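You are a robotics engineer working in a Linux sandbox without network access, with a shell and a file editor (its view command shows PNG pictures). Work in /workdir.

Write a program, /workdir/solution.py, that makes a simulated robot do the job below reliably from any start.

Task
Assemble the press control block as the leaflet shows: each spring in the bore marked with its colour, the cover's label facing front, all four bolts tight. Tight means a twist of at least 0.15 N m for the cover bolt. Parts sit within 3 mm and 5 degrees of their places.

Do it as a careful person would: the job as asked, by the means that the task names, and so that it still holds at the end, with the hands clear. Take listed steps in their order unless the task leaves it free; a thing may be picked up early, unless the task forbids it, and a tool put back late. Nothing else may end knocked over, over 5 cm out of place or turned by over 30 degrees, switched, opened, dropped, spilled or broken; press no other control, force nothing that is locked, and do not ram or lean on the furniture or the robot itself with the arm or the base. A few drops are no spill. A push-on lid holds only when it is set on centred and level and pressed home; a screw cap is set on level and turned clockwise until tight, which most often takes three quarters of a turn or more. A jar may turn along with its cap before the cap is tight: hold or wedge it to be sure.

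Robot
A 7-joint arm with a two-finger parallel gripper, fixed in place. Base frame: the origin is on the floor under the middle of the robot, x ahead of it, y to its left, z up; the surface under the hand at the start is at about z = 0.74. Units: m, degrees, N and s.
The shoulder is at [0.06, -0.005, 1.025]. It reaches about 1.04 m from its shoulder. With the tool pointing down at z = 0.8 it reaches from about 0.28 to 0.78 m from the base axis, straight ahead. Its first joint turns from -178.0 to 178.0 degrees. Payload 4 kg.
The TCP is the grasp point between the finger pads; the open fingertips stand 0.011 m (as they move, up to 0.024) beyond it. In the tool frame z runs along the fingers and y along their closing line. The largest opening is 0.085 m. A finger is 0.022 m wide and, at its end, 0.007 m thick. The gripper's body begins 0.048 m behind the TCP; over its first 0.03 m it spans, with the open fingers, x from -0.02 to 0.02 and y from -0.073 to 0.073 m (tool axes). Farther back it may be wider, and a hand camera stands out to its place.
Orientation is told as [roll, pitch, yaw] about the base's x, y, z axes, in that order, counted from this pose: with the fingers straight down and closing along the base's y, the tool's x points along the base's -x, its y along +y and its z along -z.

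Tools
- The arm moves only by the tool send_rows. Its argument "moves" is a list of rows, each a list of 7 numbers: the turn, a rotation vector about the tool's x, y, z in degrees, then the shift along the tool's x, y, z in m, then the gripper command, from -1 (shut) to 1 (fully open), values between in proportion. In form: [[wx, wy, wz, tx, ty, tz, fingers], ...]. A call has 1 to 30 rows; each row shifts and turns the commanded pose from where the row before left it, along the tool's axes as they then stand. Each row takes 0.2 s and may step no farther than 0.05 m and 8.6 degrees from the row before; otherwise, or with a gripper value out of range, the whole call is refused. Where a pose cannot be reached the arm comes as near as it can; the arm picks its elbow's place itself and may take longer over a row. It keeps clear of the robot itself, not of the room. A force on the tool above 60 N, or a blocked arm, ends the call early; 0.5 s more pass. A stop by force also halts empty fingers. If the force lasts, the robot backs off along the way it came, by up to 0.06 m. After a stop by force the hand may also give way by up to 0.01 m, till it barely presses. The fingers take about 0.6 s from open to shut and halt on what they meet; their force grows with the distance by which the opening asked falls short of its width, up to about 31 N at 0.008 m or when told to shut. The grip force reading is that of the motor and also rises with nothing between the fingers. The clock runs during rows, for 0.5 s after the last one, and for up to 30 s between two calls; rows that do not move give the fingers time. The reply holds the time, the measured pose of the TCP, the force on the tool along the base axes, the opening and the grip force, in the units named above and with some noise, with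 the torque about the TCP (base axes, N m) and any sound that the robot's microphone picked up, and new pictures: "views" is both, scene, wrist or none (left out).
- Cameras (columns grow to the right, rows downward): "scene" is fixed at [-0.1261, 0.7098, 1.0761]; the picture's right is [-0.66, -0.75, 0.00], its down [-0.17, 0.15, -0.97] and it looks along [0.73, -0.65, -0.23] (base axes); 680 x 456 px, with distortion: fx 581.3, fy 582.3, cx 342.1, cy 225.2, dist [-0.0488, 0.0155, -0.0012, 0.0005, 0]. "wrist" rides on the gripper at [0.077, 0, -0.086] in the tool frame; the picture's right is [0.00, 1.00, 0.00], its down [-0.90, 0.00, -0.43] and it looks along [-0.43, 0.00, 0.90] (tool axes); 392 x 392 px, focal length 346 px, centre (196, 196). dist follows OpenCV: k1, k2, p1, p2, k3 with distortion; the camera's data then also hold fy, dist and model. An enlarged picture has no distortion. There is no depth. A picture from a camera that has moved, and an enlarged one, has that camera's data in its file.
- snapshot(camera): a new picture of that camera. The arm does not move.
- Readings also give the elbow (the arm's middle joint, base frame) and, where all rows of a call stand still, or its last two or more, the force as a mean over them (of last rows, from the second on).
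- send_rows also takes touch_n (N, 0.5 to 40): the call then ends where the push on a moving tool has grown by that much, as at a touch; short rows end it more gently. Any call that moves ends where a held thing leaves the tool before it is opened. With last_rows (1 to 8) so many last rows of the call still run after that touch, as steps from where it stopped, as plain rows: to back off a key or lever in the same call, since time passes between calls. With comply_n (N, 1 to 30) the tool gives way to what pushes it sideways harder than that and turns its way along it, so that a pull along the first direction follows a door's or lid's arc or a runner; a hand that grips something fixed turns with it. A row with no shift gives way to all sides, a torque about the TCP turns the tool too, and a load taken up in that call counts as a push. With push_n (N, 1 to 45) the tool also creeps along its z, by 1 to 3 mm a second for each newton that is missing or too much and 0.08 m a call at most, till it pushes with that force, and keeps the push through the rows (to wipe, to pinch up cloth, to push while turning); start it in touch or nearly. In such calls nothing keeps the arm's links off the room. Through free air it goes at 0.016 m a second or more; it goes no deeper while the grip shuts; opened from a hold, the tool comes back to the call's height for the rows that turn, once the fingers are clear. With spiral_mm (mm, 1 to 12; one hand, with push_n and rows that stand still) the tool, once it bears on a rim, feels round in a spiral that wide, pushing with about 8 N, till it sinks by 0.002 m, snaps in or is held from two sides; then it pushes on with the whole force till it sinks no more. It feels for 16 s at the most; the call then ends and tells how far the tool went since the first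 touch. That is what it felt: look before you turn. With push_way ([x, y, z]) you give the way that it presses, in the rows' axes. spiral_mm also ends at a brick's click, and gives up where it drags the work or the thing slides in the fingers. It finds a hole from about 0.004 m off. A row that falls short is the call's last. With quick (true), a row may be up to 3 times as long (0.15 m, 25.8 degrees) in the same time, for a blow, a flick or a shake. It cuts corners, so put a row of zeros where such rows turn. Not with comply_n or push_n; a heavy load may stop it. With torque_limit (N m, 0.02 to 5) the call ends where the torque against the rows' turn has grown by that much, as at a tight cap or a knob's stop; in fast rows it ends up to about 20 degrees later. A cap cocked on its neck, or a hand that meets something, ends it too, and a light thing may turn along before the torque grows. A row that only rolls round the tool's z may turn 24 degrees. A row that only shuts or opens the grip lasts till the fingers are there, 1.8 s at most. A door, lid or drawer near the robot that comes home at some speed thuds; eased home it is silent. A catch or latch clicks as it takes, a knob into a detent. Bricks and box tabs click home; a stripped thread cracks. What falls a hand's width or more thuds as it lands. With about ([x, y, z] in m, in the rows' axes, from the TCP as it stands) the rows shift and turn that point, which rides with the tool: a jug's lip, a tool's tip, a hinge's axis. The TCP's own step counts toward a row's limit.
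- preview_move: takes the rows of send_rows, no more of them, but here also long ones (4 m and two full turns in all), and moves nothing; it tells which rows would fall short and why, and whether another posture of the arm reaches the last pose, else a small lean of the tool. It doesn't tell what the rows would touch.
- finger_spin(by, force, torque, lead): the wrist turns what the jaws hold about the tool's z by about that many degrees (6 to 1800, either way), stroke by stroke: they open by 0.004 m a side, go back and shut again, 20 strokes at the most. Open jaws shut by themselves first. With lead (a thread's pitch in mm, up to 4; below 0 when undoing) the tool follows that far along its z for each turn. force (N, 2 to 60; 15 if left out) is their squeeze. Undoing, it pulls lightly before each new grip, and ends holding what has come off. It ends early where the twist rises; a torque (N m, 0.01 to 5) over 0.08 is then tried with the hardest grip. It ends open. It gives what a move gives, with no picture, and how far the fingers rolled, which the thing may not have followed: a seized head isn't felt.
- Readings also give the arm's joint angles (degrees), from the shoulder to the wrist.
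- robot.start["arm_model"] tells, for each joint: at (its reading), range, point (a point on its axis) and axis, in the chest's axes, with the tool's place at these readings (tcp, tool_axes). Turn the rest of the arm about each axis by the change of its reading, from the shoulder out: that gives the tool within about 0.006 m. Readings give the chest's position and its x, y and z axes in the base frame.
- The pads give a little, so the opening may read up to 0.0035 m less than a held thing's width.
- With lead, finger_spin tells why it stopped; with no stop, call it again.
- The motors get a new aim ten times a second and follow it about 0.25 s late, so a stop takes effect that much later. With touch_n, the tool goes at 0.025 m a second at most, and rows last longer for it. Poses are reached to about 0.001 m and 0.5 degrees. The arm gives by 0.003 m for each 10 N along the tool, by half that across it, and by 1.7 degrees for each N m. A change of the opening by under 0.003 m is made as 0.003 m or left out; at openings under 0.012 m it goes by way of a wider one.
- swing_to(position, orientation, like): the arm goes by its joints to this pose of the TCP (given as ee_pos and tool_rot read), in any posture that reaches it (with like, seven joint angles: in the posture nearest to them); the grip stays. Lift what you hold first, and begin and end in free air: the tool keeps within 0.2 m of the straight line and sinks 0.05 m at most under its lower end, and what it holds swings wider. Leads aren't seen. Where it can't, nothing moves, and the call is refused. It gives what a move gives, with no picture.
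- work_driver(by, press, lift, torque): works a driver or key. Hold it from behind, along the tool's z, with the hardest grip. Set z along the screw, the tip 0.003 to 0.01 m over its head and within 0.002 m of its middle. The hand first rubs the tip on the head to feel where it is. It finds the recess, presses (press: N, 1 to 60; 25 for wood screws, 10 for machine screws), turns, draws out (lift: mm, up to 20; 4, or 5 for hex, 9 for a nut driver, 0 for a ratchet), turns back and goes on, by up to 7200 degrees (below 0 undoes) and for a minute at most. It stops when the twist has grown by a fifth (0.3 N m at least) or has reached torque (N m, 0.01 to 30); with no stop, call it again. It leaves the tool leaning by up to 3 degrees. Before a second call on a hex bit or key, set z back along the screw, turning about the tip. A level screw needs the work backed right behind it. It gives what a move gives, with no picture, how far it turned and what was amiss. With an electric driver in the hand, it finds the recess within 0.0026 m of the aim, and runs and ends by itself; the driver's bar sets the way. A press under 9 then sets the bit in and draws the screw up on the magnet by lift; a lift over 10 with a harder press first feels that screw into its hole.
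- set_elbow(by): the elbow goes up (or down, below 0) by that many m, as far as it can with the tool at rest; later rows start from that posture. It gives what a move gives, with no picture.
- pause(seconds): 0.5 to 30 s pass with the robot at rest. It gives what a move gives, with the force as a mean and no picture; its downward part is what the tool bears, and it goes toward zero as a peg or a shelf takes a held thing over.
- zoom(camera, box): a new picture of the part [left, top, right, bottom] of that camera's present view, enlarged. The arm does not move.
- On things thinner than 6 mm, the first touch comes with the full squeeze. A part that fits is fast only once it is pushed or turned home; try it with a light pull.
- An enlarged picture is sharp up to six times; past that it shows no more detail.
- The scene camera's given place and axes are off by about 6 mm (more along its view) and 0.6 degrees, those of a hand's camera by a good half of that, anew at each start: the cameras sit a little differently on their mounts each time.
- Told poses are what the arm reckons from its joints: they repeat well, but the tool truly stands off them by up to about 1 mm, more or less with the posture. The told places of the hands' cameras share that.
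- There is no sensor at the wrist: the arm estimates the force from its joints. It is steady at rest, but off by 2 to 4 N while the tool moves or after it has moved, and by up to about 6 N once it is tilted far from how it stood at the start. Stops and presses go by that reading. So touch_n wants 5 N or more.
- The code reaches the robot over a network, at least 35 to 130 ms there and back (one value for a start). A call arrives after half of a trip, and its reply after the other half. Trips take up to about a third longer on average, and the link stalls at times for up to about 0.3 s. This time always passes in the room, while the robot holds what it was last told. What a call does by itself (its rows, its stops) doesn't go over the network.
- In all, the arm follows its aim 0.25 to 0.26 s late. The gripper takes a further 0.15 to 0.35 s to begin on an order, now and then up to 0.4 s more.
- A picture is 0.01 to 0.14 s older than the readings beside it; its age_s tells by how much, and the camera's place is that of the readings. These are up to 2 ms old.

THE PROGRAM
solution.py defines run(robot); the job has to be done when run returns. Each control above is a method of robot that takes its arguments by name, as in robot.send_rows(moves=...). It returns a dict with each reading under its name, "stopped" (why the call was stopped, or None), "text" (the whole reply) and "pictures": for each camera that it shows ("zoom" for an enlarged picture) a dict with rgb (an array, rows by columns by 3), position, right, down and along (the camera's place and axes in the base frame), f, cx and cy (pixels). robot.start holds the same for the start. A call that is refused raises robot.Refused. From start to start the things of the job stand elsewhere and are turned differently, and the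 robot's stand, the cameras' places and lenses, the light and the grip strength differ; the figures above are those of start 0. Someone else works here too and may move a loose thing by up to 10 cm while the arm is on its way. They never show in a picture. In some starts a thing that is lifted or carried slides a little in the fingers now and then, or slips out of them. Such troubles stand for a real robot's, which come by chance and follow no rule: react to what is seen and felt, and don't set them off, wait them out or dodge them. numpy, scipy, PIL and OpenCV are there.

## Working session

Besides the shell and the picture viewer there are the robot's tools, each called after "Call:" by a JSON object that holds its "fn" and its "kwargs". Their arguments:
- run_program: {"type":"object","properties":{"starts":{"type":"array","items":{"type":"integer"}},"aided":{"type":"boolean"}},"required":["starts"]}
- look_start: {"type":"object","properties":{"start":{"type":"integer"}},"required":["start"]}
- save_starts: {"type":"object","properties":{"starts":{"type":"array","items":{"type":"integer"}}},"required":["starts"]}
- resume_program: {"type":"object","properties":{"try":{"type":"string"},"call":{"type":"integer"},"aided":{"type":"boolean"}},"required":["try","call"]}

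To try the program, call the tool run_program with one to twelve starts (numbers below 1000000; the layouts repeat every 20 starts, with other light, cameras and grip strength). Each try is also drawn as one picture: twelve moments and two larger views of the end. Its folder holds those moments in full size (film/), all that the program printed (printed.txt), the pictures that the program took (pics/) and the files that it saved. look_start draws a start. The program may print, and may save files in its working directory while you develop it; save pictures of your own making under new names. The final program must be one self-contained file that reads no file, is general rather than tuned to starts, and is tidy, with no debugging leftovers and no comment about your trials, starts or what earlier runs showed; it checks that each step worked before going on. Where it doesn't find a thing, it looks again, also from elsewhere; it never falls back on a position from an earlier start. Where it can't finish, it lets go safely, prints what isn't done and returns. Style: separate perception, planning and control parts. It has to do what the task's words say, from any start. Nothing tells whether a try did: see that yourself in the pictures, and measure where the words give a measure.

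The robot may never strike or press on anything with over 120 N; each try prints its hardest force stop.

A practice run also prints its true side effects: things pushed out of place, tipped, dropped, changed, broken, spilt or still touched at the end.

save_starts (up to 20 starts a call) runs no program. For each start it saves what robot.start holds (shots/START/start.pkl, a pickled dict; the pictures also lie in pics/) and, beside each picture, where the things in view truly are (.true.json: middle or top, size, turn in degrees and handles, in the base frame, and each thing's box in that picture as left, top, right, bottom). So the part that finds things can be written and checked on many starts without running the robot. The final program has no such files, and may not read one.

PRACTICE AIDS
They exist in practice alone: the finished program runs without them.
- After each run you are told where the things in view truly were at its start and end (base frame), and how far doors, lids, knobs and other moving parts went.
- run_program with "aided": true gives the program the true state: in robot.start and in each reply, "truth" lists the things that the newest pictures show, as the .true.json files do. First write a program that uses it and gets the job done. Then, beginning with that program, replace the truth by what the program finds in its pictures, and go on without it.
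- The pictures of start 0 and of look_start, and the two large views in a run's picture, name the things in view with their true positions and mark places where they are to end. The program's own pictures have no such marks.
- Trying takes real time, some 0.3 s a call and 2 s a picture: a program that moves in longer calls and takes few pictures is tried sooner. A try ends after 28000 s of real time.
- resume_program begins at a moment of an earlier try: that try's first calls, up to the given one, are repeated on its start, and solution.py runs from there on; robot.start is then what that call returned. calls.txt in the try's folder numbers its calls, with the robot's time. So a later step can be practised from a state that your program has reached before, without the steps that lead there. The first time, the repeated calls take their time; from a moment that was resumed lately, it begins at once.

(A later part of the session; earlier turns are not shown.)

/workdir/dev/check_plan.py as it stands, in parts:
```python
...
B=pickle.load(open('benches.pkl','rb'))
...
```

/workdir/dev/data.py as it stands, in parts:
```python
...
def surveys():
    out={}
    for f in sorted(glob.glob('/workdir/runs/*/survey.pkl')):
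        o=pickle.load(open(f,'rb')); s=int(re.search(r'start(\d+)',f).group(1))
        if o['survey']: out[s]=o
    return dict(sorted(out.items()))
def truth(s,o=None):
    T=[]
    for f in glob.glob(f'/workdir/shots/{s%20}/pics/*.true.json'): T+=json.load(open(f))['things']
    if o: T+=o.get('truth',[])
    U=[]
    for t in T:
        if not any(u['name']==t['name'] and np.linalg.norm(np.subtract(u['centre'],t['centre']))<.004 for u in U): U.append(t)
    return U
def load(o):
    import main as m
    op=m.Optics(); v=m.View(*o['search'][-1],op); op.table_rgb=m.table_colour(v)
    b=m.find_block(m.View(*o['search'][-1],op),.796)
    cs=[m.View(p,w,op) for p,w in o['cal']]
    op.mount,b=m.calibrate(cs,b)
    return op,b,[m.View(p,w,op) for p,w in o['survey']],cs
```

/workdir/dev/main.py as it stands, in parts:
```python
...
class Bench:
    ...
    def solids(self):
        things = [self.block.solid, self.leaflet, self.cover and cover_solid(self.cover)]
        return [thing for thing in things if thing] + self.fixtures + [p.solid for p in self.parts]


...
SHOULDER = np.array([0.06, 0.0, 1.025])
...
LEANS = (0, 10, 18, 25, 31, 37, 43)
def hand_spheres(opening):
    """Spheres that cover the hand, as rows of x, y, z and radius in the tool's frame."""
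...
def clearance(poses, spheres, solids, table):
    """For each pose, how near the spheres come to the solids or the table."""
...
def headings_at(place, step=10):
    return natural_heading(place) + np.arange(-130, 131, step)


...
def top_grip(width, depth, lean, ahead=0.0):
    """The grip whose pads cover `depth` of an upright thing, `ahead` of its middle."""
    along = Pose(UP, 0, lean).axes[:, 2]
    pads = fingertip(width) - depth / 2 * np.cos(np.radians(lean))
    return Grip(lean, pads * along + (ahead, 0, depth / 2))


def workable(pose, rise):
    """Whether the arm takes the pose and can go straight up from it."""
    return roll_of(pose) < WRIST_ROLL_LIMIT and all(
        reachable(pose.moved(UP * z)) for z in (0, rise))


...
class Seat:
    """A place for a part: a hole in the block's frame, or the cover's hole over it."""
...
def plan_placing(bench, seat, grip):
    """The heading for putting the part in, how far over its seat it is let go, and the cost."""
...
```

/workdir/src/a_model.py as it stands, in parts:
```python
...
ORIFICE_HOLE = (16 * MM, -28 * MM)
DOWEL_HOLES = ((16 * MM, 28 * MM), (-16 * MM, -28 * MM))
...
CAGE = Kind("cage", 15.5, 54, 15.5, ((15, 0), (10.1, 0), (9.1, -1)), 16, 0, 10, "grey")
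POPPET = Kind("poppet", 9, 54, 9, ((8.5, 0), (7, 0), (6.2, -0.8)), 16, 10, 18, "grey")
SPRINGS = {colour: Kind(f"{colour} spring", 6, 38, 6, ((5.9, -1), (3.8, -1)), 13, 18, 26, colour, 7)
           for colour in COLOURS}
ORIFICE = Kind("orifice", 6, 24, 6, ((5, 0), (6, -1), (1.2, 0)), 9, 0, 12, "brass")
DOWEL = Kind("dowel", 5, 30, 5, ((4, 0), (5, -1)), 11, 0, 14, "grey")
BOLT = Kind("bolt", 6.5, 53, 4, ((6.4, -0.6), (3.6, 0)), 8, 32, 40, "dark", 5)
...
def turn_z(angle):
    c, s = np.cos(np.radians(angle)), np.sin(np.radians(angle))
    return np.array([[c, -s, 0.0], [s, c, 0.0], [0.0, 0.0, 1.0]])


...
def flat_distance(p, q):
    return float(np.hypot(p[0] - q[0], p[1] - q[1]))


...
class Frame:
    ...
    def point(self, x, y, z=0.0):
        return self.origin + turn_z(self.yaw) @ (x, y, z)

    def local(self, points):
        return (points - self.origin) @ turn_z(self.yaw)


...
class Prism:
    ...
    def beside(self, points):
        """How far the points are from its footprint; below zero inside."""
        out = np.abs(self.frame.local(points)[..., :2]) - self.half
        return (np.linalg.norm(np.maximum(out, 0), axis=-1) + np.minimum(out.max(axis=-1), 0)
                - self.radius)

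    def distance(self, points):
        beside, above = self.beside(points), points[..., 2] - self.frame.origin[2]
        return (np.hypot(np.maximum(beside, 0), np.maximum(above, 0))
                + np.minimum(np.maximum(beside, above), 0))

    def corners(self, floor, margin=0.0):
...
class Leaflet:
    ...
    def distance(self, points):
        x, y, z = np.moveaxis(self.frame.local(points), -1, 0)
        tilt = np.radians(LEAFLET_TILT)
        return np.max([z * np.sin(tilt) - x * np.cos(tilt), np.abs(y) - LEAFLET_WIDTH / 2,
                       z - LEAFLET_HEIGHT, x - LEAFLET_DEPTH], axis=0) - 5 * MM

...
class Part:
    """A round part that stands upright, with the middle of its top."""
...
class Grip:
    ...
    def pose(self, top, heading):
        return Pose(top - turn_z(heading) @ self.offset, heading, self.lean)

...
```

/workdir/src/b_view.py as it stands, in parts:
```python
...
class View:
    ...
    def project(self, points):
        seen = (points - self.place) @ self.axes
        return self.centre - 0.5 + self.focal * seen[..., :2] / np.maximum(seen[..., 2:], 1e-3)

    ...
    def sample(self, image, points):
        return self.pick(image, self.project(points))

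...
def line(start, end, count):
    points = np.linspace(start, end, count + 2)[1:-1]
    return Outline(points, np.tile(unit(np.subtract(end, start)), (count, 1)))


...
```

```bash
cd /workdir; cat src/g_plan.py src/h_arm.py dev/check_plan.py dev/h_collect.py dev/data.py dev/build.py dev/check_survey.py
```

```text
# ---- Clearance ----

ROOMY, CRAMPED = 6 * MM, 1.5 * MM
FINGER_GAP = 4 * MM
TRAVEL_HEIGHT = 0.185
LEANS = (0, 10, 18, 25, 31, 37, 43)


def hand_spheres(opening):
    """Spheres that cover the hand, as rows of x, y, z and radius in the tool's frame."""
    spheres = [(x, side * y, z, 0) for low, high in finger_boxes(opening) for side in (1, -1)
               for x, y, z in product(*map(np.linspace, low, high, (6, 3, 3)))]
    for half, z in ((opening / 2 + 0.031, -0.048), (max(0.066, opening / 2 + 0.031), -0.065)):
        spheres += [(x, y, z, 0) for x in (-0.02, 0, 0.02) for y in np.linspace(-half, half, 11)]
    spheres += [(0, 0, z, 0.05) for z in (-0.12, -0.16, -0.2, -0.25, -0.31)]
    return np.array(spheres + [(0.083, 0, -0.098, 0.033), (0.05, 0, -0.125, 0.025)])


def load_spheres(grip, spheres):
    """The spheres of an upright held thing, given from its top, in the tool's frame."""
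    spheres = np.array(spheres, float)
    spheres[:, :3] = (spheres[:, :3] + grip.offset) @ Pose(UP, 0, grip.lean).axes
    return spheres


def clearance(poses, spheres, solids, table):
    """For each pose, how near the spheres come to the solids or the table."""
    points = np.array([pose.place + spheres[:, :3] @ pose.axes.T for pose in poses])
    gaps = points[..., 2] - table
    for solid in solids:
        gaps = np.minimum(gaps, solid.distance(points))
    return (gaps - spheres[:, 3]).min(axis=1)


def in_sight(pose, opening, point, radius):
    """Whether the camera sees a disc at that point past the fingers and what they hold."""
    rim = (point + arc(radius + 3 * MM, count=8).points - pose.place) @ pose.axes
    seen = (rim - CAMERA_PLACE) @ CAMERA_AXES
    rays = CAMERA_PLACE + np.linspace(0.2, 1, 60)[:, None, None] * (rim - CAMERA_PLACE)
    rays[..., 1] = np.abs(rays[..., 1])
    return np.all(np.abs(seen[:, :2]) < 0.52 * seen[:, 2:]) and not any(
        np.all((rays >= (low[0], 0, low[2])) & (rays <= high), axis=-1).any()
        for low, high in finger_boxes(opening))


# ---- Routes ----

def polar(pose):
    """Bearing, radius and height about the shoulder, then the wrist's roll and the lean."""
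    natural = natural_heading(pose.place)
    return np.array([natural - 180, flat_distance(pose.place, SHOULDER), pose.place[2],
                     pose.heading - natural, pose.lean])


def from_polar(angle, radius, z, roll, lean):
    return Pose(SHOULDER * (1, 1, 0) + turn_z(angle) @ (radius, 0, z), angle + 180 + roll, lean)


def sweep(start, goal):
    """Poses on the arc about the shoulder from one pose to the other."""
    count = int(max(np.linalg.norm(goal.place - start.place) / 0.042,
                    np.hypot(goal.heading - start.heading, goal.lean - start.lean) / 7)) + 1
    return [from_polar(*values) for values in np.linspace(polar(start), polar(goal), count + 1)[1:]]


def climb(pose, height, widest):
    """Poses that lead straight up from the pose, then inward as far as the reach demands."""
    poses = [pose.at_height(z) for z in np.arange(pose.place[2], height, 0.01)]
    poses = [pose for pose in poses if reachable(pose, slack=5 * MM)][-1:]
    angle, radius, z, roll, lean = polar(pose)
    for inner in np.arange(min(radius, widest), 0.25, -0.01):
        top = from_polar(angle, inner, max(z, height), roll, lean)
        if reachable(top):
            return poses + [top] if inner < radius else [top]
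    return poses + [pose.at_height(max(z, height))]


def plan_route(bench, start, goal, spheres):
    """Poses that lead up, over everything on the bench and down to the goal."""
    solids, table = bench.solids(), bench.block.table
    best = (-np.inf, None)
    for lift, widest in ((0, 1), (0, 0.62), (0, 0.48), (0.07, 0.48), (0.15, 1), (0.15, 0.42)):
        up, down = (climb(pose, table + TRAVEL_HEIGHT + lift, widest) for pose in (start, goal))
        route = up + sweep(up[-1], down[-1]) + down[-2::-1] + [goal]
        stations = [a.toward(b, share) for a, b in zip(route, route[1:-1]) for share in (0, 0.5, 1)]
        room = clearance(stations or route, spheres, solids, table).min()
        room -= 0.004 * sum(not reachable(pose, slack=8 * MM) for pose in route)
        if room > 0.012:
            return route
        if room > best[0]:
            best = room, route
    return best[1]


# ---- Grasps and placings ----

def headings_at(place, step=10):
    return natural_heading(place) + np.arange(-130, 131, step)


def roll_of(pose):
    return abs(pose.heading - natural_heading(pose.place))


def top_grip(width, depth, lean, ahead=0.0):
    """The grip whose pads cover `depth` of an upright thing, `ahead` of its middle."""
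    along = Pose(UP, 0, lean).axes[:, 2]
    pads = fingertip(width) - depth / 2 * np.cos(np.radians(lean))
    return Grip(lean, pads * along + (ahead, 0, depth / 2))


def workable(pose, rise):
    """Whether the arm takes the pose and can go straight up from it."""
    return roll_of(pose) < WRIST_ROLL_LIMIT and all(
        reachable(pose.moved(UP * z)) for z in (0, rise))


@dataclass
class Seat:
    """A place for a part: a hole in the block's frame, or the cover's hole over it."""
    kind: Kind
    hole: tuple
    name: str

    def top(self, block):
        return block.point(*self.hole, self.kind.seated + BOLT_THREAD * (self.kind is BOLT))

    def hover(self, block):
        """Where the part's top is while the camera checks the hole and the grip."""
        clear = 0.066 if self.kind is BOLT else 0.036
        return block.point(*self.hole, clear + self.kind.length)


def plan_placing(bench, seat, grip):
    """The heading for putting the part in, how far over its seat it is let go, and the cost."""
    block, kind = bench.block, seat.kind
    top, width = seat.top(block), 2 * kind.radius
    spheres = hand_spheres(width + 1.5 * FINGER_GAP)
    solids = [solid for solid in bench.solids() if solid.distance(top) < 0.15]
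    highest = block.origin[2] + kind.mouth + kind.length - 6 * MM - top[2]
    drops = np.arange(MM, min(highest, 0.024), 1.5 * MM)
    best = None
    for heading in headings_at(top):
        hover = grip.pose(seat.hover(block), heading)
        if not (reachable(hover) and reachable(grip.pose(top, heading))):
            continue
        if kind is not BOLT and not any(in_sight(hover, width, block.mark(colour), MARK_RADIUS)
                                        for colour in COLOURS):
            continue
        room = clearance([grip.pose(top + UP * drop, heading) for drop in drops],
                         spheres, solids, block.table)
        for drop in drops[room > 2.5 * MM][:1]:
            askew = abs(wrap(2 * (heading - block.yaw - 90))) / 2
            cost = 0.3 * drop / MM + 0.03 * askew + 0.01 * roll_of(hover)
            if best is None or cost < best[2]:
                best = heading, drop, cost
    return best


def plan_grasp(bench, part, leans):
    """The best grasp of the part among those leans, which come with their costs.

    Returns its cost, its heading and the grip; None if there is no room.
    """
    kind, width = part.kind, 2 * part.kind.radius
    others = replace(bench, parts=[other for other in bench.parts if other is not part])
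    solids = [solid for solid in others.solids() if solid.distance(part.top) < 0.2]
    options = [(top_grip(width, kind.grip_depth, lean), heading, cost)
               for lean, cost in leans.items() for heading in headings_at(part.top)]
    options = [(grip, heading, cost) for grip, heading, cost in options
               if workable(grip.pose(part.top, heading), 0.07)]
    if not options:
        return None
    poses = [grip.pose(part.top, heading) for grip, heading, _ in options]
    room = clearance(poses, hand_spheres(width + 2 * FINGER_GAP), solids, bench.block.table)
    costs = [cost + 0.12 * pose.lean + 0.015 * roll_of(pose) + 2 * max(ROOMY - gap, 0) / MM
             + 0.1 * max(0.02 - gap, 0) / MM for (_, _, cost), pose, gap in zip(options, poses, room)]
    best = np.argmin(np.where(room > CRAMPED, costs, np.inf))
    return (costs[best], options[best][1], options[best][0]) if room[best] > CRAMPED else None


def plan_transfer(bench, seat):
    """The part that is best taken for the seat, with its grasp's heading and grip; or None."""
    kind = seat.kind
    placings = {lean: plan_placing(bench, seat, top_grip(2 * kind.radius, kind.grip_depth, lean))
                for lean in LEANS}
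    leans = {lean: placing[2] for lean, placing in placings.items() if placing}
    loose = [part for part in bench.parts
             if part.kind is kind and bench.block.solid.beside(part.top) > 0]
    plans = [(grasp, part) for part in loose if (grasp := plan_grasp(bench, part, leans))]
    if not plans:
        return None
    (_, heading, grip), part = min(plans, key=lambda plan: plan[0][0])
    return part, heading, grip


def plan_cover(bench):
    """The grip for the cover and the tool's heading from the cover's yaw; None if there is no room."""
    cover, block = bench.cover, bench.block
    seat = block.point(0, 0, COVER_SIZE[2])
    solids = replace(bench, cover=None).solids()
    best = None
    for lean, turn in product((0, 10, 18, 25, -10), (90, -90)):
        grip = top_grip(COVER_SIZE[0], 0.02, lean, ahead=0.01)
        take = unwound(grip.pose(cover.origin, cover.yaw + turn))
        put = unwound(grip.pose(seat, block.yaw + turn))
        if not (reachable(take) and reachable(take.moved(UP * 0.08)) and roll_of(take) < 165
                and workable(put, 0.06)):
            continue
        for gap in (7 * MM, 3 * MM):
            room = clearance([take], hand_spheres(COVER_SIZE[0] + 2 * gap), solids, block.table)[0]
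            cost = 0.2 * abs(lean) + 0.03 * roll_of(take) + (2 * max(ROOMY - room, 0) - gap / 2) / MM
            if room > CRAMPED and (best is None or cost < best[0]):
                best = cost, grip, turn, gap
    return best and best[1:]


def side_views(bench, cover):
    """Views from which one of the cover's long sides is seen, the easiest first."""
    poses = []
    for turn, lean in product(range(0, 360, 20), (0, 12, 40, 52)):
        pose = unwound(viewpoint(cover.point(0, 0, -0.016), 0.27, cover.yaw + turn, lean))
        facing = abs(pose.axes @ CAMERA_ALONG @ turn_z(cover.yaw)[:, 0])
        if facing > 0.2 and workable(pose, 0):
            poses.append((0.004 * roll_of(pose) - min(facing, 0.4), pose))
    poses = [pose for _, pose in sorted(poses, key=lambda entry: entry[0])]
    room = clearance(poses, hand_spheres(FULL_OPENING), bench.solids(), bench.block.table)
    return [pose for pose, gap in zip(poses, room) if gap > 0.02]


# ======================================================================================
# Control
# ======================================================================================

class Trouble(Exception):
    """A step went wrong in a way that another attempt may mend."""


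class Dropped(Trouble):
    """The held thing has left the fingers."""


class Arm:
    """Moves the tool along poses, works the gripper and takes pictures."""

    LONGEST_STEP, WIDEST_TURN, MOST_ROWS = 0.047, 7.5, 30

    def __init__(self, robot):
        self.robot = robot
        self.optics = Optics()
        self.note(robot.start)
        self.fingers = self.finger_command(self.opening)

    def note(self, reply):
        self.reply = reply
        self.opening = reply["grip_width"]
        self.place = np.array(reply["ee_pos"])
        self.axes = Rotation.from_euler("xyz", reply["tool_rot"], degrees=True).as_matrix() @ TOOL_DOWN

    @property
    def pose(self):
        """The measured pose; its heading tells how far the wrist is wound."""
        heading = bearing(self.axes[:, 1]) - 90
        along = self.axes[:, 2] @ turn_z(heading)
        wound = natural_heading(self.place) + self.reply["joint angles"][6]
        return Pose(self.place, wound + wrap(heading - wound),
                    float(np.degrees(np.arctan2(-along[0], -along[2]))))

    @staticmethod
    def finger_command(opening):
        return float(np.clip(2 * opening / FULL_OPENING - 1, -1, 1))

    def still_rows(self, count):
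        return [[0, 0, 0, 0, 0, 0, self.fingers]] * count

    def rows_along(self, poses, step):
        """Rows from the measured pose through the poses, so that no error builds up."""
        rows, start, place, axes = [], self.pose, self.place, self.axes
        for goal in poses:
            turn = np.hypot(goal.heading - start.heading, goal.lean - start.lean)
            count = int(max(np.linalg.norm(goal.place - start.place) / step,
                            turn / self.WIDEST_TURN)) + 1
            for share in np.arange(1, count + 1) / count:
                pose = start.toward(goal, share)
                turn = Rotation.from_matrix(axes.T @ pose.axes).as_rotvec(degrees=True)
                rows.append([*turn.tolist(), *((pose.place - place) @ axes).tolist(), self.fingers])
                place, axes = pose.place, pose.axes
            start = goal
        return rows

    def send(self, rows, **options):
        """Run the rows; tells whether a touch that was asked for ended them."""
        for first in range(0, len(rows), self.MOST_ROWS):
            self.note(self.robot.send_rows(moves=rows[first:first + self.MOST_ROWS], **options))
            stop = self.reply["stopped"]
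            if stop and "left the tool" in stop:
                raise Dropped("it slipped out of the fingers")
            if stop and "as was asked" in stop:
                return True
            if stop:
                raise Trouble(stop)
        return False

    def move(self, *poses, step=LONGEST_STEP, rest=0, **options):
        return self.send(self.rows_along(poses, step) + self.still_rows(rest), **options)

    def error_to(self, pose):
        """How far the fingertips are from where the pose has them."""
        turn = Rotation.from_matrix(self.axes.T @ pose.axes).magnitude()
        return max(np.linalg.norm(self.place - pose.place), 0.05 * turn)

    def settle(self, pose, tolerance=0.35 * MM):
        """Correct what the last move left over."""
        for _ in range(3):
            if self.error_to(pose) < tolerance:
                return
            self.move(pose, rest=1)
        if self.error_to(pose) > tolerance + 1.5 * MM:
            raise Trouble("the arm falls short of its pose")

    def look(self):
        picture = self.robot.snapshot(camera="wrist")["pictures"]["wrist"]
        return View(picture, self.opening, self.optics)

    def look_closely(self, points, margin):
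        """An enlarged picture that holds the points and `margin` around them."""
        seen = ((np.atleast_2d(points) - self.place) @ self.axes - CAMERA_PLACE) @ CAMERA_AXES
        camera = self.robot.start["pictures"]["wrist"]
        pixels = (camera["cx"], camera["cy"]) + camera["f"] * seen[:, :2] / seen[:, 2:]
        size = len(camera["rgb"])
        half = np.ptp(pixels, axis=0).max() / 2 + camera["f"] * (margin / seen[:, 2].min() + 0.02)
        half = float(np.clip(half, size / 12, size / 2))
        x, y = np.clip((pixels.min(axis=0) + pixels.max(axis=0)) / 2, half, size - half).tolist()
        reply = self.robot.zoom(camera="wrist", box=[x - half, y - half, x + half, y + half])
        return View(reply["pictures"]["zoom"], self.opening, self.optics)


from data import *; from main import *; import time
B=pickle.load(open('benches.pkl','rb'))
for s,bench in B.items():
    if len(sys.argv)>1 and str(s) not in sys.argv[1:]: continue
    b=bench.block; out=[]; t0=time.time(); worst=1
    seats=[Seat(k,(0,b.bore_y[c]),'') for k in (CAGE,POPPET) for c in COLOURS]+[Seat(SPRINGS[c],(0,b.bore_y[c]),'') for c in COLOURS]+[Seat(ORIFICE,ORIFICE_HOLE,'')]+[Seat(DOWEL,h,'') for h in DOWEL_HOLES]+[None]+[Seat(BOLT,h,'') for h in BOLT_HOLES]
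    for seat in seats:
        if seat is None:
            p=plan_cover(bench); out.append('C%d/%d/%d/v%d'%(p[0].lean,p[1],p[2]*1000,len(side_views(bench,bench.cover))) if p else 'NOCOVER'); bench.cover=Frame(b.point(0,0,.032),b.yaw); continue
        p=plan_transfer(bench,seat)
        if not p: out.append('FAIL'+seat.kind.name); continue
        part,h,grip=p; pl=plan_placing(bench,seat,grip); bench.parts.remove(part); w=2*seat.kind.radius
        take=grip.pose(part.top,h); room=clearance([take],hand_spheres(w+.008),bench.solids(),b.table)[0]
        sp=np.vstack([hand_spheres(w),load_spheres(grip,[(0,0,-z,seat.kind.radius) for z in np.linspace(0,seat.kind.length-seat.kind.radius,4)])])
        r=plan_route(bench,take,grip.pose(seat.hover(b),pl[0]),sp); rr=clearance(r[:-1],sp,bench.solids(),b.table).min(); worst=min(worst,rr)
        out.append('%d%s%s%s'%(grip.lean,'!%d'%(room*1000) if room<.006 else '','d%d'%(pl[1]*1000) if pl[1]>.013 else '','U' if not all(reachable(q,.008) for q in r) else ''))
        bench.parts.append(Part(seat.kind,seat.top(b)))
    print(s,'%.0fs'%(time.time()-t0),'%.0f'%(worst*1000),*out)
import pickle,time
def run(robot):
    t0=time.time(); arm=Arm(robot); out={'search':[],'cal':[],'survey':[],'tp':0,'truth':[]}
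    def look(k):
        t=time.time(); r=robot.snapshot(camera="wrist"); pic=r["pictures"]["wrist"]; out['tp']+=time.time()-t; out['truth']+=r.get('truth',[]); out[k].append((pic,arm.opening)); return View(pic,arm.opening,arm.optics)
    arm.move(arm.pose.at_height(1.12))
    block=None
    for pose in search_poses():
        arm.move(pose,rest=1)
        v=look('search'); arm.optics.table_rgb=v.table_rgb=table_colour(v)
        block=find_block(v,NOMINAL_TABLE+BLOCK_SIZE[2])
        if block: break
    if block:
        views=[]
        for pose in calibration_poses(block):
            arm.move(pose,rest=2); views.append(look('cal')); pass
        arm.optics.mount,block=calibrate(views,block); out['mount']=arm.optics.mount; out['block']=(block.origin,block.yaw,block.bore_y)
        ps=survey_poses(block)
        arm.move(arm.pose.at_height(1.06))
        for pose in ps:
            arm.move(pose,rest=1); look('survey'); pass
        print(np.round(arm.optics.mount*1000,1),np.round(block.origin,4),round(block.yaw,2),block.bore_y,len(views),len(ps),arm.reply['time'],round(time.time()-t0),round(out['tp']))
    pickle.dump(out,open('survey.pkl','wb'))
import sys,glob,pickle,json,re; sys.path.insert(0,'/workdir/dev')
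import numpy as np
def surveys():
    out={}
    for f in sorted(glob.glob('/workdir/runs/*/survey.pkl')):
        o=pickle.load(open(f,'rb')); s=int(re.search(r'start(\d+)',f).group(1))
        if o['survey']: out[s]=o
    return dict(sorted(out.items()))
def truth(s,o=None):
    T=[]
    for f in glob.glob(f'/workdir/shots/{s%20}/pics/*.true.json'): T+=json.load(open(f))['things']
    if o: T+=o.get('truth',[])
    U=[]
    for t in T:
        if not any(u['name']==t['name'] and np.linalg.norm(np.subtract(u['centre'],t['centre']))<.004 for u in U): U.append(t)
    return U
def load(o):
    import main as m
    op=m.Optics(); v=m.View(*o['search'][-1],op); op.table_rgb=m.table_colour(v)
    b=m.find_block(m.View(*o['search'][-1],op),.796)
    cs=[m.View(p,w,op) for p,w in o['cal']]
    op.mount,b=m.calibrate(cs,b)
    return op,b,[m.View(p,w,op) for p,w in o['survey']],cs
import glob,sys
src=''.join(open(f).read() for f in sorted(glob.glob('/workdir/src/*.py')))
open('/workdir/dev/main.py','w').write(src)
for h in sys.argv[1:]: src+='\n\n'+open(f'/workdir/dev/{h}.py').read()
open('/workdir/solution.py','w').write(src)
from data import *; from main import *; import time
NAME={'valve cage':'cage','hollow poppet':'poppet','dowel pin':'dowel','brass orifice':'orifice','cover bolt':'bolt',**{f'{c} poppet spring':f'{c} spring' for c in COLOURS}}
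benches={}
for s,o in surveys().items():
    if len(sys.argv)>1 and str(s) not in sys.argv[1:]: continue
    op,b,vs,cs=load(o); t0=time.time(); B=survey_bench(vs,b,.3); T=truth(s,o); used=set(); msg=[]; sc={}; err=0
    for t in T:
        if t['name'] in NAME:
            c=[p for p in B.parts if p.kind.name==NAME[t['name']] and flat_distance(p.top,t['centre'])<.006]
            if not c: msg.append(('MISS',t['name'],t['centre']))
            else:
                used.add(id(c[0])); k=c[0].kind.name[-6:]; sc[k]=min(sc.get(k,1),round(getattr(c[0],'score',0),2)); err=max(err,flat_distance(c[0].top,t['centre']))
                if abs(c[0].top[2]-t['foot_top_z'][1])>.002: msg.append(('Z',t['name']))
        elif 'control cover' in t['name']: msg+=[] if B.cover and flat_distance(B.cover.origin,t['centre'])<.004 and abs(wrap(2*(B.cover.yaw-t['yaw']-90)))<3 else ['NOCOVER']
    for p in B.parts:
        if id(p) not in used and not (p.kind is BOLT and abs(b.local(p.top)[0]-.045)<.004): msg.append(('EXTRA',p.kind.name,np.round(b.local(p.top)[:2],3).tolist(),round(getattr(p,'score',0),2)))
    L=B.leaflet and (np.round(b.local(B.leaflet.frame.origin)[:2],2).tolist(),round(B.leaflet.frame.yaw-b.yaw))
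    print(s,'%.1fs'%(time.time()-t0),'e%.1f'%(err*1000),*[k[:2]+str(v) for k,v in sorted(sc.items())],L,[int(f.half[0]*2000) for f in B.fixtures[:2]],len(B.fixtures),len(B.parts),str(msg).replace('np.float64','').replace("'",'')[:120])
    B.parts=[p for p in B.parts if p.score>.45]; benches[s]=B
if len(benches)==20: pickle.dump(benches,open('/workdir/dev/benches.pkl','wb'))
```

```bash
cd /workdir; python3 - <<'E'
import re
s=open('dev/check_plan.py').read()
s=s.replace("for s,bench in B.items():","KK={k.name:k for k in (CAGE,POPPET,ORIFICE,DOWEL,BOLT,*SPRINGS.values())}\nfor bench in B.values():\n    for p in bench.parts: p.kind=KK[p.kind.name]\nfor s,bench in B.items():")
open('dev/check_plan.py','w').write(s)
E
python3 dev/build.py; cd dev; python3 check_plan.py 0 1 8 19
```

```text
0 25s 30 0 0 10 0 0 10d13 0 0 0 25 0 0 C0/90/7/v22 0 0 0 0
1 26s 29 0 0 0 0 0 31d14 0 0 0 18 0 0 C0/90/7/v23 0 0 0 0
8 25s 26 0 0 18 0 0 25d14 0 0 0 25 0 0 C0/-90/3/v22 0 0 0 0
19 23s 30 0 0 0 0 0 18d13 0 0 0 18 10 FAILdowel C0/90/7/v23 0 10 10 10
```

```bash
cd /workdir/dev; python3 -m cProfile -s cumtime check_plan.py 19 | head -40
```

```text
19 24s 30 0 0 0 0 0 18d13 0 0 0 18 10 FAILdowel C0/90/7/v23 0 10 10 10
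         2900352 function calls (2880321 primitive calls) in 25.356 seconds

   Ordered by: cumulative time

   ncalls  tottime  percall  cumtime  percall filename:lineno(function)
    523/1    0.014    0.000   25.393   25.393 {built-in method builtins.exec}
        1    0.018    0.018   25.393   25.393 check_plan.py:1(<module>)
      127    0.327    0.003   20.785    0.164 main.py:1109(plan_placing)
       16    0.006    0.000   20.214    1.263 main.py:1157(plan_transfer)
     2580    0.729    0.000   19.470    0.008 main.py:1001(clearance)
    30030    2.917    0.000   18.026    0.001 main.py:128(distance)
    30072    3.011    0.000   15.110    0.001 main.py:122(beside)
    85257    9.345    0.000    9.345    0.000 {method 'reduce' of 'numpy.ufunc' objects}
    30072    0.044    0.000    6.348    0.000 {method 'max' of 'numpy.ndarray' objects}
    30072    0.024    0.000    6.304    0.000 _methods.py:41(_amax)
    46549    0.664    0.000    3.710    0.000 _linalg.py:2623(norm)
       71    0.007    0.000    2.597    0.037 __init__.py:1(<module>)
       29    0.039    0.001    2.408    0.083 main.py:1135(plan_grasp)
    30301    1.895    0.000    2.203    0.000 main.py:111(local)
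6243/2423    0.016    0.000    1.670    0.001 {built-in method builtins.any}
     7292    0.024    0.000    1.669    0.000 main.py:1122(<genexpr>)
     4920    0.286    0.000    1.574    0.000 main.py:1010(in_sight)
    16461    0.461    0.000    1.339    0.000 main.py:922(reachable)
    66865    0.311    0.000    1.286    0.000 main.py:206(axes)
   157029    0.880    0.000    1.178    0.000 main.py:84(turn_z)
    629/2    0.007    0.000    1.016    0.508 <frozen importlib._bootstrap>:1349(_find_and_load)
    627/2    0.004    0.000    1.016    0.508 <frozen importlib._bootstrap>:1304(_find_and_load_unlocked)
    600/2    0.004    0.000    1.016    0.508 <frozen importlib._bootstrap>:911(_load_unlocked)
    490/2    0.002    0.000    1.015    0.508 <frozen importlib._bootstrap_external>:1017(exec_module)
   1474/6    0.004    0.000    1.015    0.169 <frozen importlib._bootstrap>:480(_call_with_frames_removed)
        2    0.001    0.000    0.829    0.415 main.py:1(<module>)
       15    0.002    0.000    0.726    0.048 main.py:1053(plan_route)
    24214    0.536    0.000    0.718    0.000 _index_tricks_impl.py:344(__getitem__)
     5450    0.012    0.000    0.680    0.000 main.py:1087(workable)
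     5492    0.007    0.000    0.653    0.000 {built-in method builtins.all}
    14492    0.031    0.000    0.630    0.000 main.py:1089(<genexpr>)
    50972    0.204    0.000    0.568    0.000 main.py:229(pose)
   329305    0.557    0.000    0.557    0.000 {built-in method numpy.array}
   499/99    0.001    0.000    0.531    0.005 {built-in method builtins.__import__}
```

```bash
cd /workdir/dev; (python3 check_plan.py 2 3 4 5 6 7 9 10 > /tmp/a.txt &  python3 check_plan.py 11 12 13 14 15 16 17 18 > /tmp/b.txt; wait); cat /tmp/a.txt /tmp/b.txt
```

```text
2 26s 30 0 0 10 0 0 10d13 0 0 0 18 10 18 C0/90/7/v19 0 0 10 10
3 27s 30 0 0 18 0 10d13 18d13 0 0 0 18 0 0 C0/90/7/v19 0 0 0 0
4 26s 31 0 10 31d13 0 0 0 0 10!5 0 FAILorifice 0 18 C0/-90/7/v21 0 0 0 10
5 25s 30 0 0 10 0 18d13 31d14 0 0 0 18!3 0 FAILdowel C0/90/7/v20 0 0 0 0
6 28s 30 0 0 0 0 0 18d13 0 0 0 18 0 10 C0/-90/7/v21 0 0 0 0
7 27s 30 0 0 0 0 0 0 0 0 0 FAILorifice 0 0 C0/90/7/v19 0 0 0 0
9 26s 30 0 0 10 0 0 31d14 31!5 0 0 18 0 25 C0/90/7/v18 0 10 10 10
10 27s 30 0 0 10 0 0 10d13 0 0 0 18 0 0 C0/90/7/v19 0 0 0 0
11 26s 30 0 0 0 0 0 25d14 0 0 0 18 0 0 C0/-90/7/v18 0 0 0 0
12 25s 30 0 18 25 0 0 0 0 0 0 18 0 FAILdowel C0/90/7/v28 0 0 0 0
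13 26s 29 0 0 18 0 0 0 0 0 0 18 0 0 C0/-90/7/v21 0 0 10 10
14 26s 30 0 0 10 0 10d13 37d14 0 0 0 18 0 0 C0/90/7/v20 0 0 0 0
15 25s 30 0 0 18 0 0 0 0 0 0 25 0 10 C0/-90/7/v18 0 0 0 0
16 26s 31 0 0 0 0 0 31d14 0 10!5 10!5 18 0 0 C0/90/7/v27 0 0 0 0
17 26s 30 0 0 0 0 0 18d13 0 0 0 18 0 10 C0/90/7/v21 0 0 0 0
18 25s 30 0 10 25 0 0 10d13 0 0 0 25 0 0 C0/90/7/v23 0 0 0 10
```

```bash
cd /workdir; python3 - <<'E'
s=open('src/a_model.py').read()
s=s.replace('''        out = np.abs(self.frame.local(points)[..., :2]) - self.half
        return (np.linalg.norm(np.maximum(out, 0), axis=-1) + np.minimum(out.max(axis=-1), 0)
                - self.radius)
''','''        local = np.abs(self.frame.local(points))
        return box_distance(local[..., 0] - self.half[0], local[..., 1] - self.half[1]) - self.radius
''')
s=s.replace('''        beside, above = self.beside(points), points[..., 2] - self.frame.origin[2]
        return (np.hypot(np.maximum(beside, 0), np.maximum(above, 0))
                + np.minimum(np.maximum(beside, above), 0))
''','''        return box_distance(self.beside(points), points[..., 2] - self.frame.origin[2])
''')
s=s.replace('''@dataclass
class Frame:''','''def box_distance(u, v):
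    """The signed distance from a right-angled corner, given those from its two faces."""
    return np.sqrt(np.maximum(u, 0) ** 2 + np.maximum(v, 0) ** 2) + np.minimum(np.maximum(u, v), 0)


@dataclass
class Frame:''')
open('src/a_model.py','w').write(s)
E
python3 dev/build.py; cd dev; cat > dbg1.py <<'E'
from data import *; from main import *; import time
B=pickle.load(open('benches.pkl','rb'))
KK={k.name:k for k in (CAGE,POPPET,ORIFICE,DOWEL,BOLT,*SPRINGS.values())}
for bench in B.values():
    for p in bench.parts: p.kind=KK[p.kind.name]
for s,kind in ((4,ORIFICE),(7,ORIFICE),(5,DOWEL),(12,DOWEL),(19,DOWEL)):
    bench=B[s]; b=bench.block
    keep=[p for p in bench.parts if p.kind in (ORIFICE,DOWEL,BOLT)]
    bench.parts=keep+[Part(k,b.point(0,y,k.seated)) for y in (-.056,0,.056) for k in (CAGE,POPPET,SPRINGS['red'])]
    print('start',s,np.round(b.origin,3),round(b.yaw))
    for p in keep:
        if p.kind is not kind: continue
        print(np.round(p.top,3),np.round(b.local(p.top),3),'r',round(flat_distance(p.top,SHOULDER),3),'leaf',round(float(bench.leaflet.distance(p.top)),3))
        for lean in LEANS+(50,):
            g=top_grip(2*kind.radius,kind.grip_depth,lean)
            hs=[h for h in headings_at(p.top) if workable(g.pose(p.top,h),.07)]
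            others=replace(bench,parts=[q for q in bench.parts if q is not p])
            room=clearance([g.pose(p.top,h) for h in hs],hand_spheres(2*kind.radius+.008),others.solids(),b.table) if hs else []
            pl=[plan_placing(bench,Seat(kind,h,''),g) for h in ([ORIFICE_HOLE] if kind is ORIFICE else DOWEL_HOLES)]
            print('  ',lean,len(hs),round(max(room)*1000,1) if hs else None,[x and (round(x[0]-b.yaw),round(x[1]*1000,1)) for x in pl])
E
python3 dbg1.py
```

```text
start 4 [0.63  0.099 0.795] 0
[0.707 0.12  0.763] [ 0.077  0.02  -0.032] r 0.658 leaf 0.134
   0 27 15.2 [None]
   10 27 9.9 [None]
   18 23 4.7 [None]
   25 21 0.6 [(97, np.float64(4.0))]
   31 18 0.5 [(97, np.float64(4.0))]
   37 16 -0.4 [None]
   43 19 -0.2 [None]
   50 19 0.1 [None]
start 7 [0.58  0.1   0.796] 0
[ 0.65  -0.082  0.764] [ 0.069 -0.182 -0.032] r 0.596 leaf 0.144
   0 27 -3.3 [None]
   10 27 -3.7 [None]
   18 27 -4.0 [(88, np.float64(5.5))]
   25 24 -6.4 [(98, np.float64(4.0))]
   31 22 -6.5 [(98, np.float64(4.0))]
   37 22 -3.9 [None]
   43 23 -3.7 [None]
   50 21 -5.4 [None]
start 5 [0.579 0.1   0.796] 0
[0.648 0.003 0.77 ] [ 0.069 -0.097 -0.026] r 0.588 leaf 0.124
   0 27 9.2 [(264, np.float64(10.0)), (268, np.float64(10.0))]
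   10 27 4.1 [(264, np.float64(8.5)), (88, np.float64(8.5))]
   18 27 6.8 [(264, np.float64(5.5)), (268, np.float64(5.5))]
   25 24 6.8 [(264, np.float64(4.0)), (88, np.float64(5.5))]
   31 24 6.9 [(264, np.float64(4.0)), (278, np.float64(4.0))]
   37 24 7.1 [(254, np.float64(5.5)), (278, np.float64(5.5))]
   43 23 7.6 [(254, np.float64(10.0)), (178, np.float64(5.5))]
   50 21 5.9 [None, None]
[ 0.612 -0.051  0.77 ] [ 0.033 -0.151 -0.026] r 0.554 leaf 0.166
   0 27 -0.5 [(264, np.float64(10.0)), (268, np.float64(10.0))]
   10 27 0.3 [(264, np.float64(8.5)), (88, np.float64(8.5))]
   18 27 -0.9 [(264, np.float64(5.5)), (268, np.float64(5.5))]
   25 24 -0.2 [(264, np.float64(4.0)), (88, np.float64(5.5))]
   31 24 1.2 [(264, np.float64(4.0)), (278, np.float64(4.0))]
   37 27 1.4 [(254, np.float64(5.5)), (278, np.float64(5.5))]
   43 25 -0.4 [(254, np.float64(10.0)), (178, np.float64(5.5))]
   50 23 -0.8 [None, None]
start 12 [0.58  0.05  0.796] 0
[ 0.594 -0.35   0.77 ] [ 0.016 -0.4   -0.026] r 0.639 leaf 0.306
   0 27 1.1 [(268, np.float64(10.0)), (93, np.float64(10.0))]
   10 27 0.4 [(268, np.float64(8.5)), (273, np.float64(8.5))]
   18 25 0.1 [(268, np.float64(5.5)), (93, np.float64(5.5))]
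   25 23 0.1 [(268, np.float64(5.5)), (83, np.float64(4.0))]
   31 18 -3.2 [(258, np.float64(4.0)), (83, np.float64(4.0))]
   37 18 -3.4 [(258, np.float64(5.5)), (83, np.float64(5.5))]
   43 21 -2.5 [(118, np.float64(8.5)), (183, np.float64(5.5))]
   50 19 -2.6 [None, None]
[0.499 0.035 0.77 ] [-0.08  -0.015 -0.026] r 0.441 leaf 0.234
   0 27 17.5 [(268, np.float64(10.0)), (93, np.float64(10.0))]
   10 27 17.5 [(268, np.float64(8.5)), (273, np.float64(8.5))]
   18 22 16.3 [(268, np.float64(5.5)), (93, np.float64(5.5))]
   25 24 15.5 [(268, np.float64(5.5)), (83, np.float64(4.0))]
   31 24 15.0 [(258, np.float64(4.0)), (83, np.float64(4.0))]
   37 22 14.5 [(258, np.float64(5.5)), (83, np.float64(5.5))]
   43 20 14.2 [(118, np.float64(8.5)), (183, np.float64(5.5))]
   50 20 13.9 [None, None]
start 19 [0.445 0.446 0.796] 45
[0.744 0.312 0.77 ] [ 0.118 -0.306 -0.026] r 0.752 leaf 0.138
   0 0 None [(267, np.float64(10.0)), (272, np.float64(10.0))]
   10 5 17.5 [(267, np.float64(8.5)), (272, np.float64(8.5))]
   18 11 16.3 [(267, np.float64(5.5)), (272, np.float64(5.5))]
   25 13 15.5 [(97, np.float64(4.0)), (272, np.float64(5.5))]
   31 13 15.0 [(97, np.float64(4.0)), (82, np.float64(4.0))]
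   37 12 14.5 [(257, np.float64(5.5)), (82, np.float64(5.5))]
   43 12 14.2 [(107, np.float64(10.0)), (182, np.float64(5.5))]
   50 15 13.9 [None, None]
[0.73  0.139 0.77 ] [-0.014 -0.418 -0.026] r 0.684 leaf 0.267
   0 27 -7.0 [(267, np.float64(10.0)), (272, np.float64(10.0))]
   10 21 -8.7 [(267, np.float64(8.5)), (272, np.float64(8.5))]
   18 19 -9.8 [(267, np.float64(5.5)), (272, np.float64(5.5))]
   25 19 -10.0 [(97, np.float64(4.0)), (272, np.float64(5.5))]
   31 18 -10.0 [(97, np.float64(4.0)), (82, np.float64(4.0))]
   37 14 -9.7 [(257, np.float64(5.5)), (82, np.float64(5.5))]
   43 16 -10.0 [(107, np.float64(10.0)), (182, np.float64(5.5))]
   50 17 -10.8 [None, None]
```

```bash
cd /workdir/dev; cat > dbg2.py <<'E'
from data import *; from main import *; import time
B=pickle.load(open('benches.pkl','rb'))
KK={k.name:k for k in (CAGE,POPPET,ORIFICE,DOWEL,BOLT,*SPRINGS.values())}
for bench in B.values():
    for p in bench.parts: p.kind=KK[p.kind.name]
S=surveys(); tiles=[]
for s,kind,loc in ((7,ORIFICE,(.069,-.182)),(5,DOWEL,(.033,-.151)),(12,DOWEL,(.016,-.4)),(19,DOWEL,(-.014,-.418)),(5,ORIFICE,None),(4,ORIFICE,None)):
    bench=B[s]; b=bench.block
    p=min([p for p in bench.parts if p.kind is kind],key=lambda p:flat_distance(b.local(p.top),loc or (0,0)))
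    print(s,kind.name,[(type(x).__name__[0],np.round(b.local(x.frame.origin)-b.local(p.top),3).tolist(),round(x.frame.yaw-b.yaw),np.round(x.half,3).tolist(),x.radius,round(float(x.beside(p.top)),3)) for x in bench.solids() if isinstance(x,Prism) and 0<x.beside(p.top)<.05])
    op,_,vs,cs=load(S[s])
    v=min(vs,key=lambda v:np.linalg.norm(v.project(p.top)-(196,170)))
    im=v.rgb.copy()
    im=cv2.resize(im,None,fx=3,fy=3,interpolation=cv2.INTER_CUBIC)
    for x in bench.solids():
        if isinstance(x,Prism) and x.beside(p.top)<.06:
            hx,hy=np.add(x.half,x.radius)
            q=(v.project(np.array([x.frame.point(*c) for c in ((-hx,-hy),(hx,-hy),(hx,hy),(-hx,hy))]))+.5)*3-.5
            cv2.polylines(im,[q.round().astype(np.int32)],True,(255,255,0),1)
    c=((v.project(p.top)+.5)*3).astype(int); im=np.pad(im,((200,200),(200,200),(0,0)))
    tiles.append(im[c[1]:c[1]+400,c[0]:c[0]+400])
im=np.vstack([np.hstack(tiles[:3]),np.hstack(tiles[3:])])
cv2.imwrite('t.png',np.clip(im,0,255).astype(np.uint8)[...,::-1])
E
python3 dbg2.py
```

```text
7 orifice [('P', [-0.025, -0.128, 0.001], 0, [0.016, 0.149], 0.0, 0.008)]
5 dowel [('P', [0.011, -0.159, -0.005], 1, [0.018, 0.149], 0.0, 0.01)]
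12 dowel [('P', [0.03, 0.09, -0.005], 0, [0.018, 0.149], 0.0, 0.013), ('P', [-0.059, -0.01, 0.054], 180, [0.008, 0.032], 0.002, 0.05), ('P', [-0.059, -0.01, 0.005], 180, [0.024, 0.024], 0.0, 0.035), ('P', [0.031, -0.036, 0.028], 0, [0.0, 0.0], 0.006500000000000001, 0.041), ('P', [0.031, 0.006, 0.028], 0, [0.0, 0.0], 0.006500000000000001, 0.026)]
19 dowel [('P', [0.06, 0.108, -0.005], 180, [0.017, 0.149], 0.0, 0.043), ('P', [-0.029, 0.008, 0.054], 180, [0.008, 0.032], 0.002, 0.018), ('P', [-0.029, 0.008, 0.005], 180, [0.024, 0.024], 0.0, 0.005)]
5 orifice [('P', [-0.014, 0.165, 0.001], 1, [0.018, 0.149], 0.0, 0.016), ('P', [-0.013, 0.04, 0.034], 0, [0.0, 0.0], 0.006500000000000001, 0.036)]
4 orifice [('P', [-0.077, -0.02, 0.032], 0, [0.042, 0.1], 0.0, 0.035), ('P', [0.039, -0.008, 0.03], 0, [0.0, 0.0], 0.009000000000000001, 0.031)]
```

View /workdir/dev/t.png

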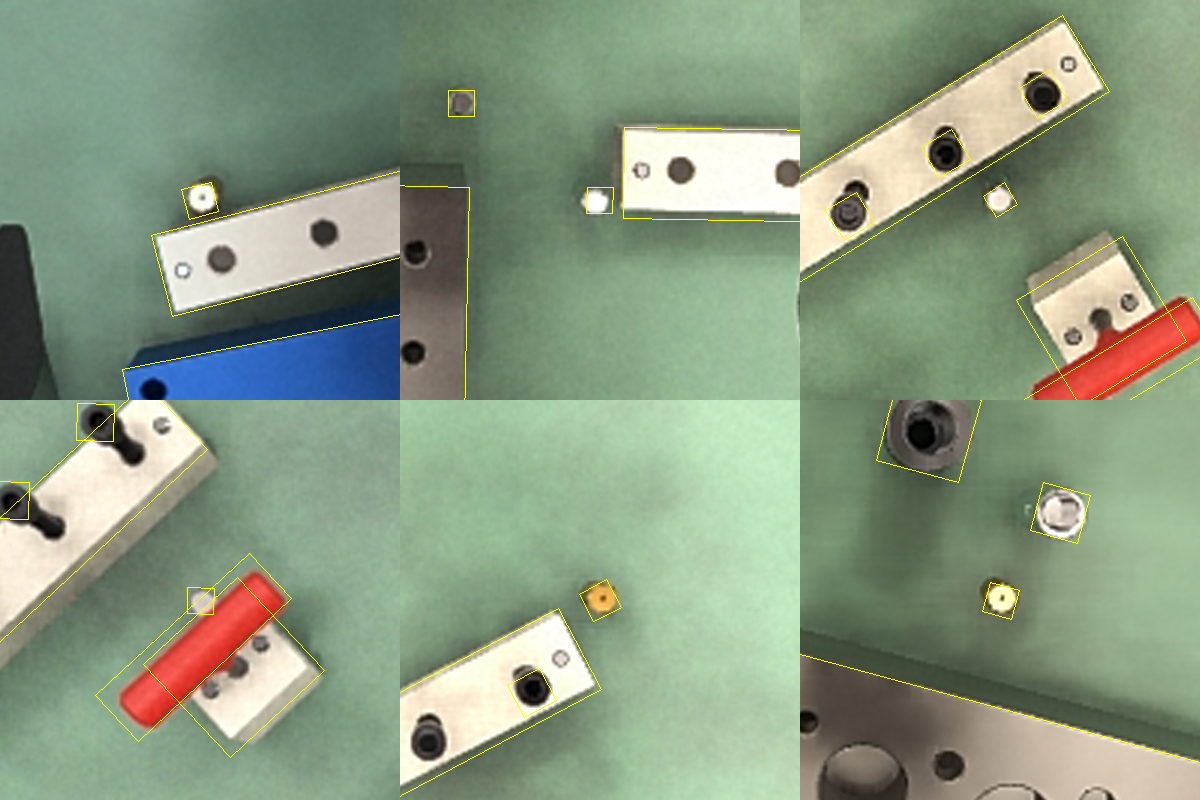

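```bash
cd /workdir/dev; cat > dbg3.py <<'E'
from data import *; from main import *; import time
B=pickle.load(open('benches.pkl','rb'))
S=surveys(); tiles=[]
def rect(vs,fr,z,hx,hy,res=.00025):
    xs,ys=np.meshgrid(np.arange(-hx,hx,res),np.arange(-hy,hy,res))
    P=fr.origin*(1,1,0)+np.stack([xs,ys,0*xs],-1)@turn_z(fr.yaw).T+(0,0,z)
    ims=[]
    for v in vs:
        c=v.sample(v.clear,P); ims.append(np.where(c[...,None]>.9,v.sample(v.rgb,P),np.nan))
    import warnings; warnings.simplefilter('ignore')
    im=np.nan_to_num(np.nanmedian(ims,0)).astype(np.uint8).copy()
    for k in np.arange(-.04,.041,.01):
        cv2.line(im,(int((k+hx)/res),0),(int((k+hx)/res),8),(255,255,0));cv2.line(im,(0,int((k+hy)/res)),(8,int((k+hy)/res)),(255,255,0))
    return im
for s in (0,7,12,19,3,5):
    bench=B[s]; op,b,vs,cs=load(S[s]); st=bench.fixtures[-1]
    tiles.append(rect(vs,st.frame,b.table+.034,.05,.05))
    print(s,[(np.round(b.local(f.frame.origin)[:2],3).tolist(),round(f.frame.yaw-b.yaw,1),np.round(np.array(f.half)*2000).tolist()) for f in bench.fixtures])
im=np.vstack([np.hstack(tiles[:3]),np.hstack(tiles[3:])])
cv2.imwrite('t.png',im[...,::-1])
E
python3 dbg3.py; python3 - <<'E'
import json,glob
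for f in glob.glob('/workdir/shots/0/pics/*.true.json'):
    for t in json.load(open(f))['things']:
        if 'key' in t['name'] or 'rack' in t['name'] or 'stand' in t['name']: print(t)
E
```

```text
0 [([0.024, 0.3], np.float64(180.0), [38.0, 282.0]), ([0.045, -0.31], np.float64(180.0), [34.0, 298.0]), ([-0.045, -0.41], np.float64(180.0), [16.0, 63.0]), ([-0.045, -0.41], np.float64(180.0), [48.0, 48.0])]
7 [([0.024, 0.3], np.float64(180.0), [42.0, 282.0]), ([0.045, -0.31], np.float64(0.0), [33.0, 298.0]), ([-0.046, -0.411], np.float64(180.0), [16.0, 64.0]), ([-0.046, -0.411], np.float64(180.0), [48.0, 48.0])]
12 [([0.023, 0.3], np.float64(179.6), [41.0, 282.0]), ([0.046, -0.31], np.float64(0.4), [36.0, 299.0]), ([-0.044, -0.41], np.float64(180.0), [15.0, 63.0]), ([-0.044, -0.41], np.float64(180.0), [48.0, 48.0])]
19 [([0.024, 0.3], np.float64(180.0), [39.0, 282.0]), ([0.045, -0.31], np.float64(180.0), [34.0, 298.0]), ([-0.043, -0.411], np.float64(180.0), [16.0, 64.0]), ([-0.043, -0.411], np.float64(180.0), [48.0, 48.0])]
3 [([0.023, 0.3], np.float64(180.0), [40.0, 282.0]), ([0.045, -0.311], np.float64(0.0), [34.0, 297.0]), ([-0.044, -0.41], np.float64(180.0), [15.0, 63.0]), ([-0.044, -0.41], np.float64(180.0), [48.0, 48.0])]
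5 [([0.024, 0.3], np.float64(180.0), [39.0, 282.0]), ([0.045, -0.31], np.float64(0.5), [36.0, 299.0]), ([-0.045, -0.41], np.float64(180.0), [16.0, 63.0]), ([-0.045, -0.41], np.float64(180.0), [48.0, 48.0])]
```

View /workdir/dev/t.png

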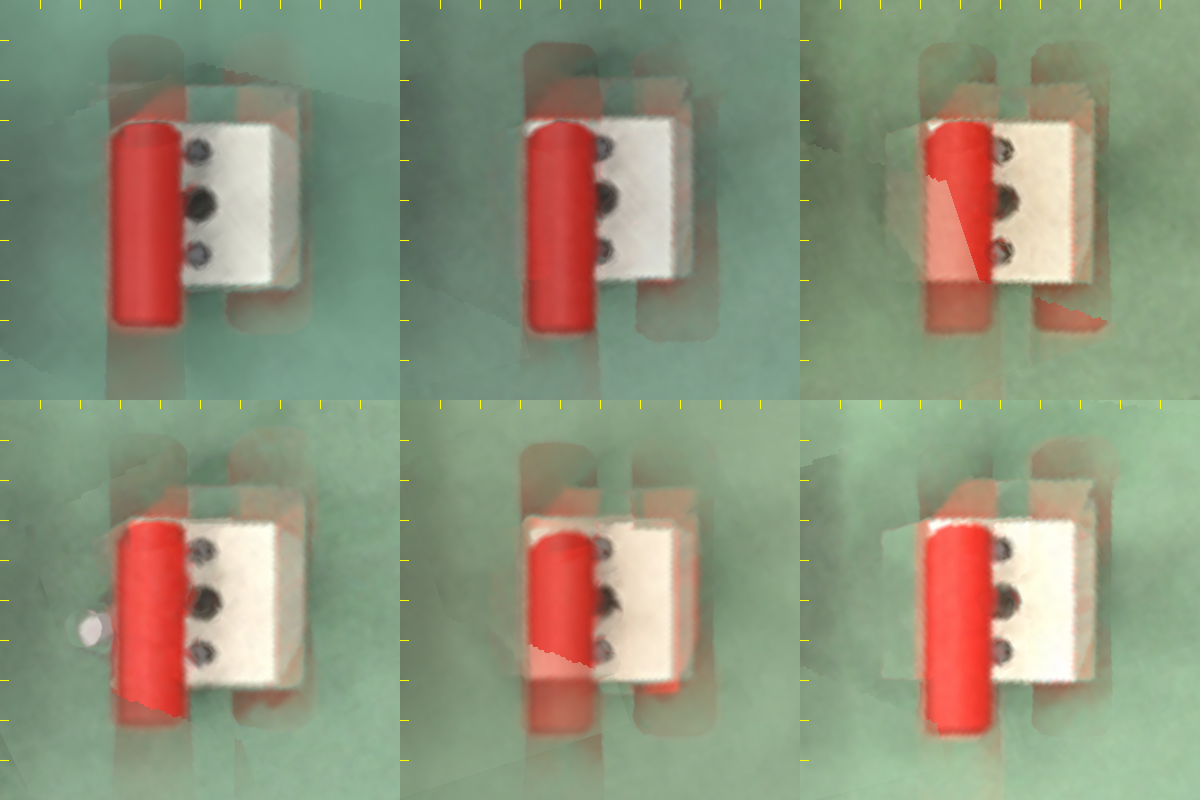

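```bash
cd /workdir/dev; sed -i '/^for s in (0,7/,$d' dbg3.py; cat >> dbg3.py <<'E'
for s in (0,7,12):
  for i,z in ((0,.0185),(1,.0245)):
    bench=B[s]; op,b,vs,cs=load(S[s]); st=bench.fixtures[i]
    tiles.append(rect(vs,st.frame,b.table+z,.04,.16,.0004))
im=np.hstack(tiles)
cv2.imwrite('t.png',im[...,::-1])
for t in truth(7,S[7]):
    if 'orif' in t['name']: print(t, load(S[7])[1].local(np.array(t['centre'])))
E
python3 dbg3.py
```

```text
{'name': 'brass orifice', 'centre': [0.651, -0.083, 0.752], 'size': [0.012, 0.012, 0.024], 'yaw': -115.0, 'tilt': 0, 'foot_top_z': [0.74, 0.764]} [ 0.07033844 -0.18328124 -0.04392229]
```

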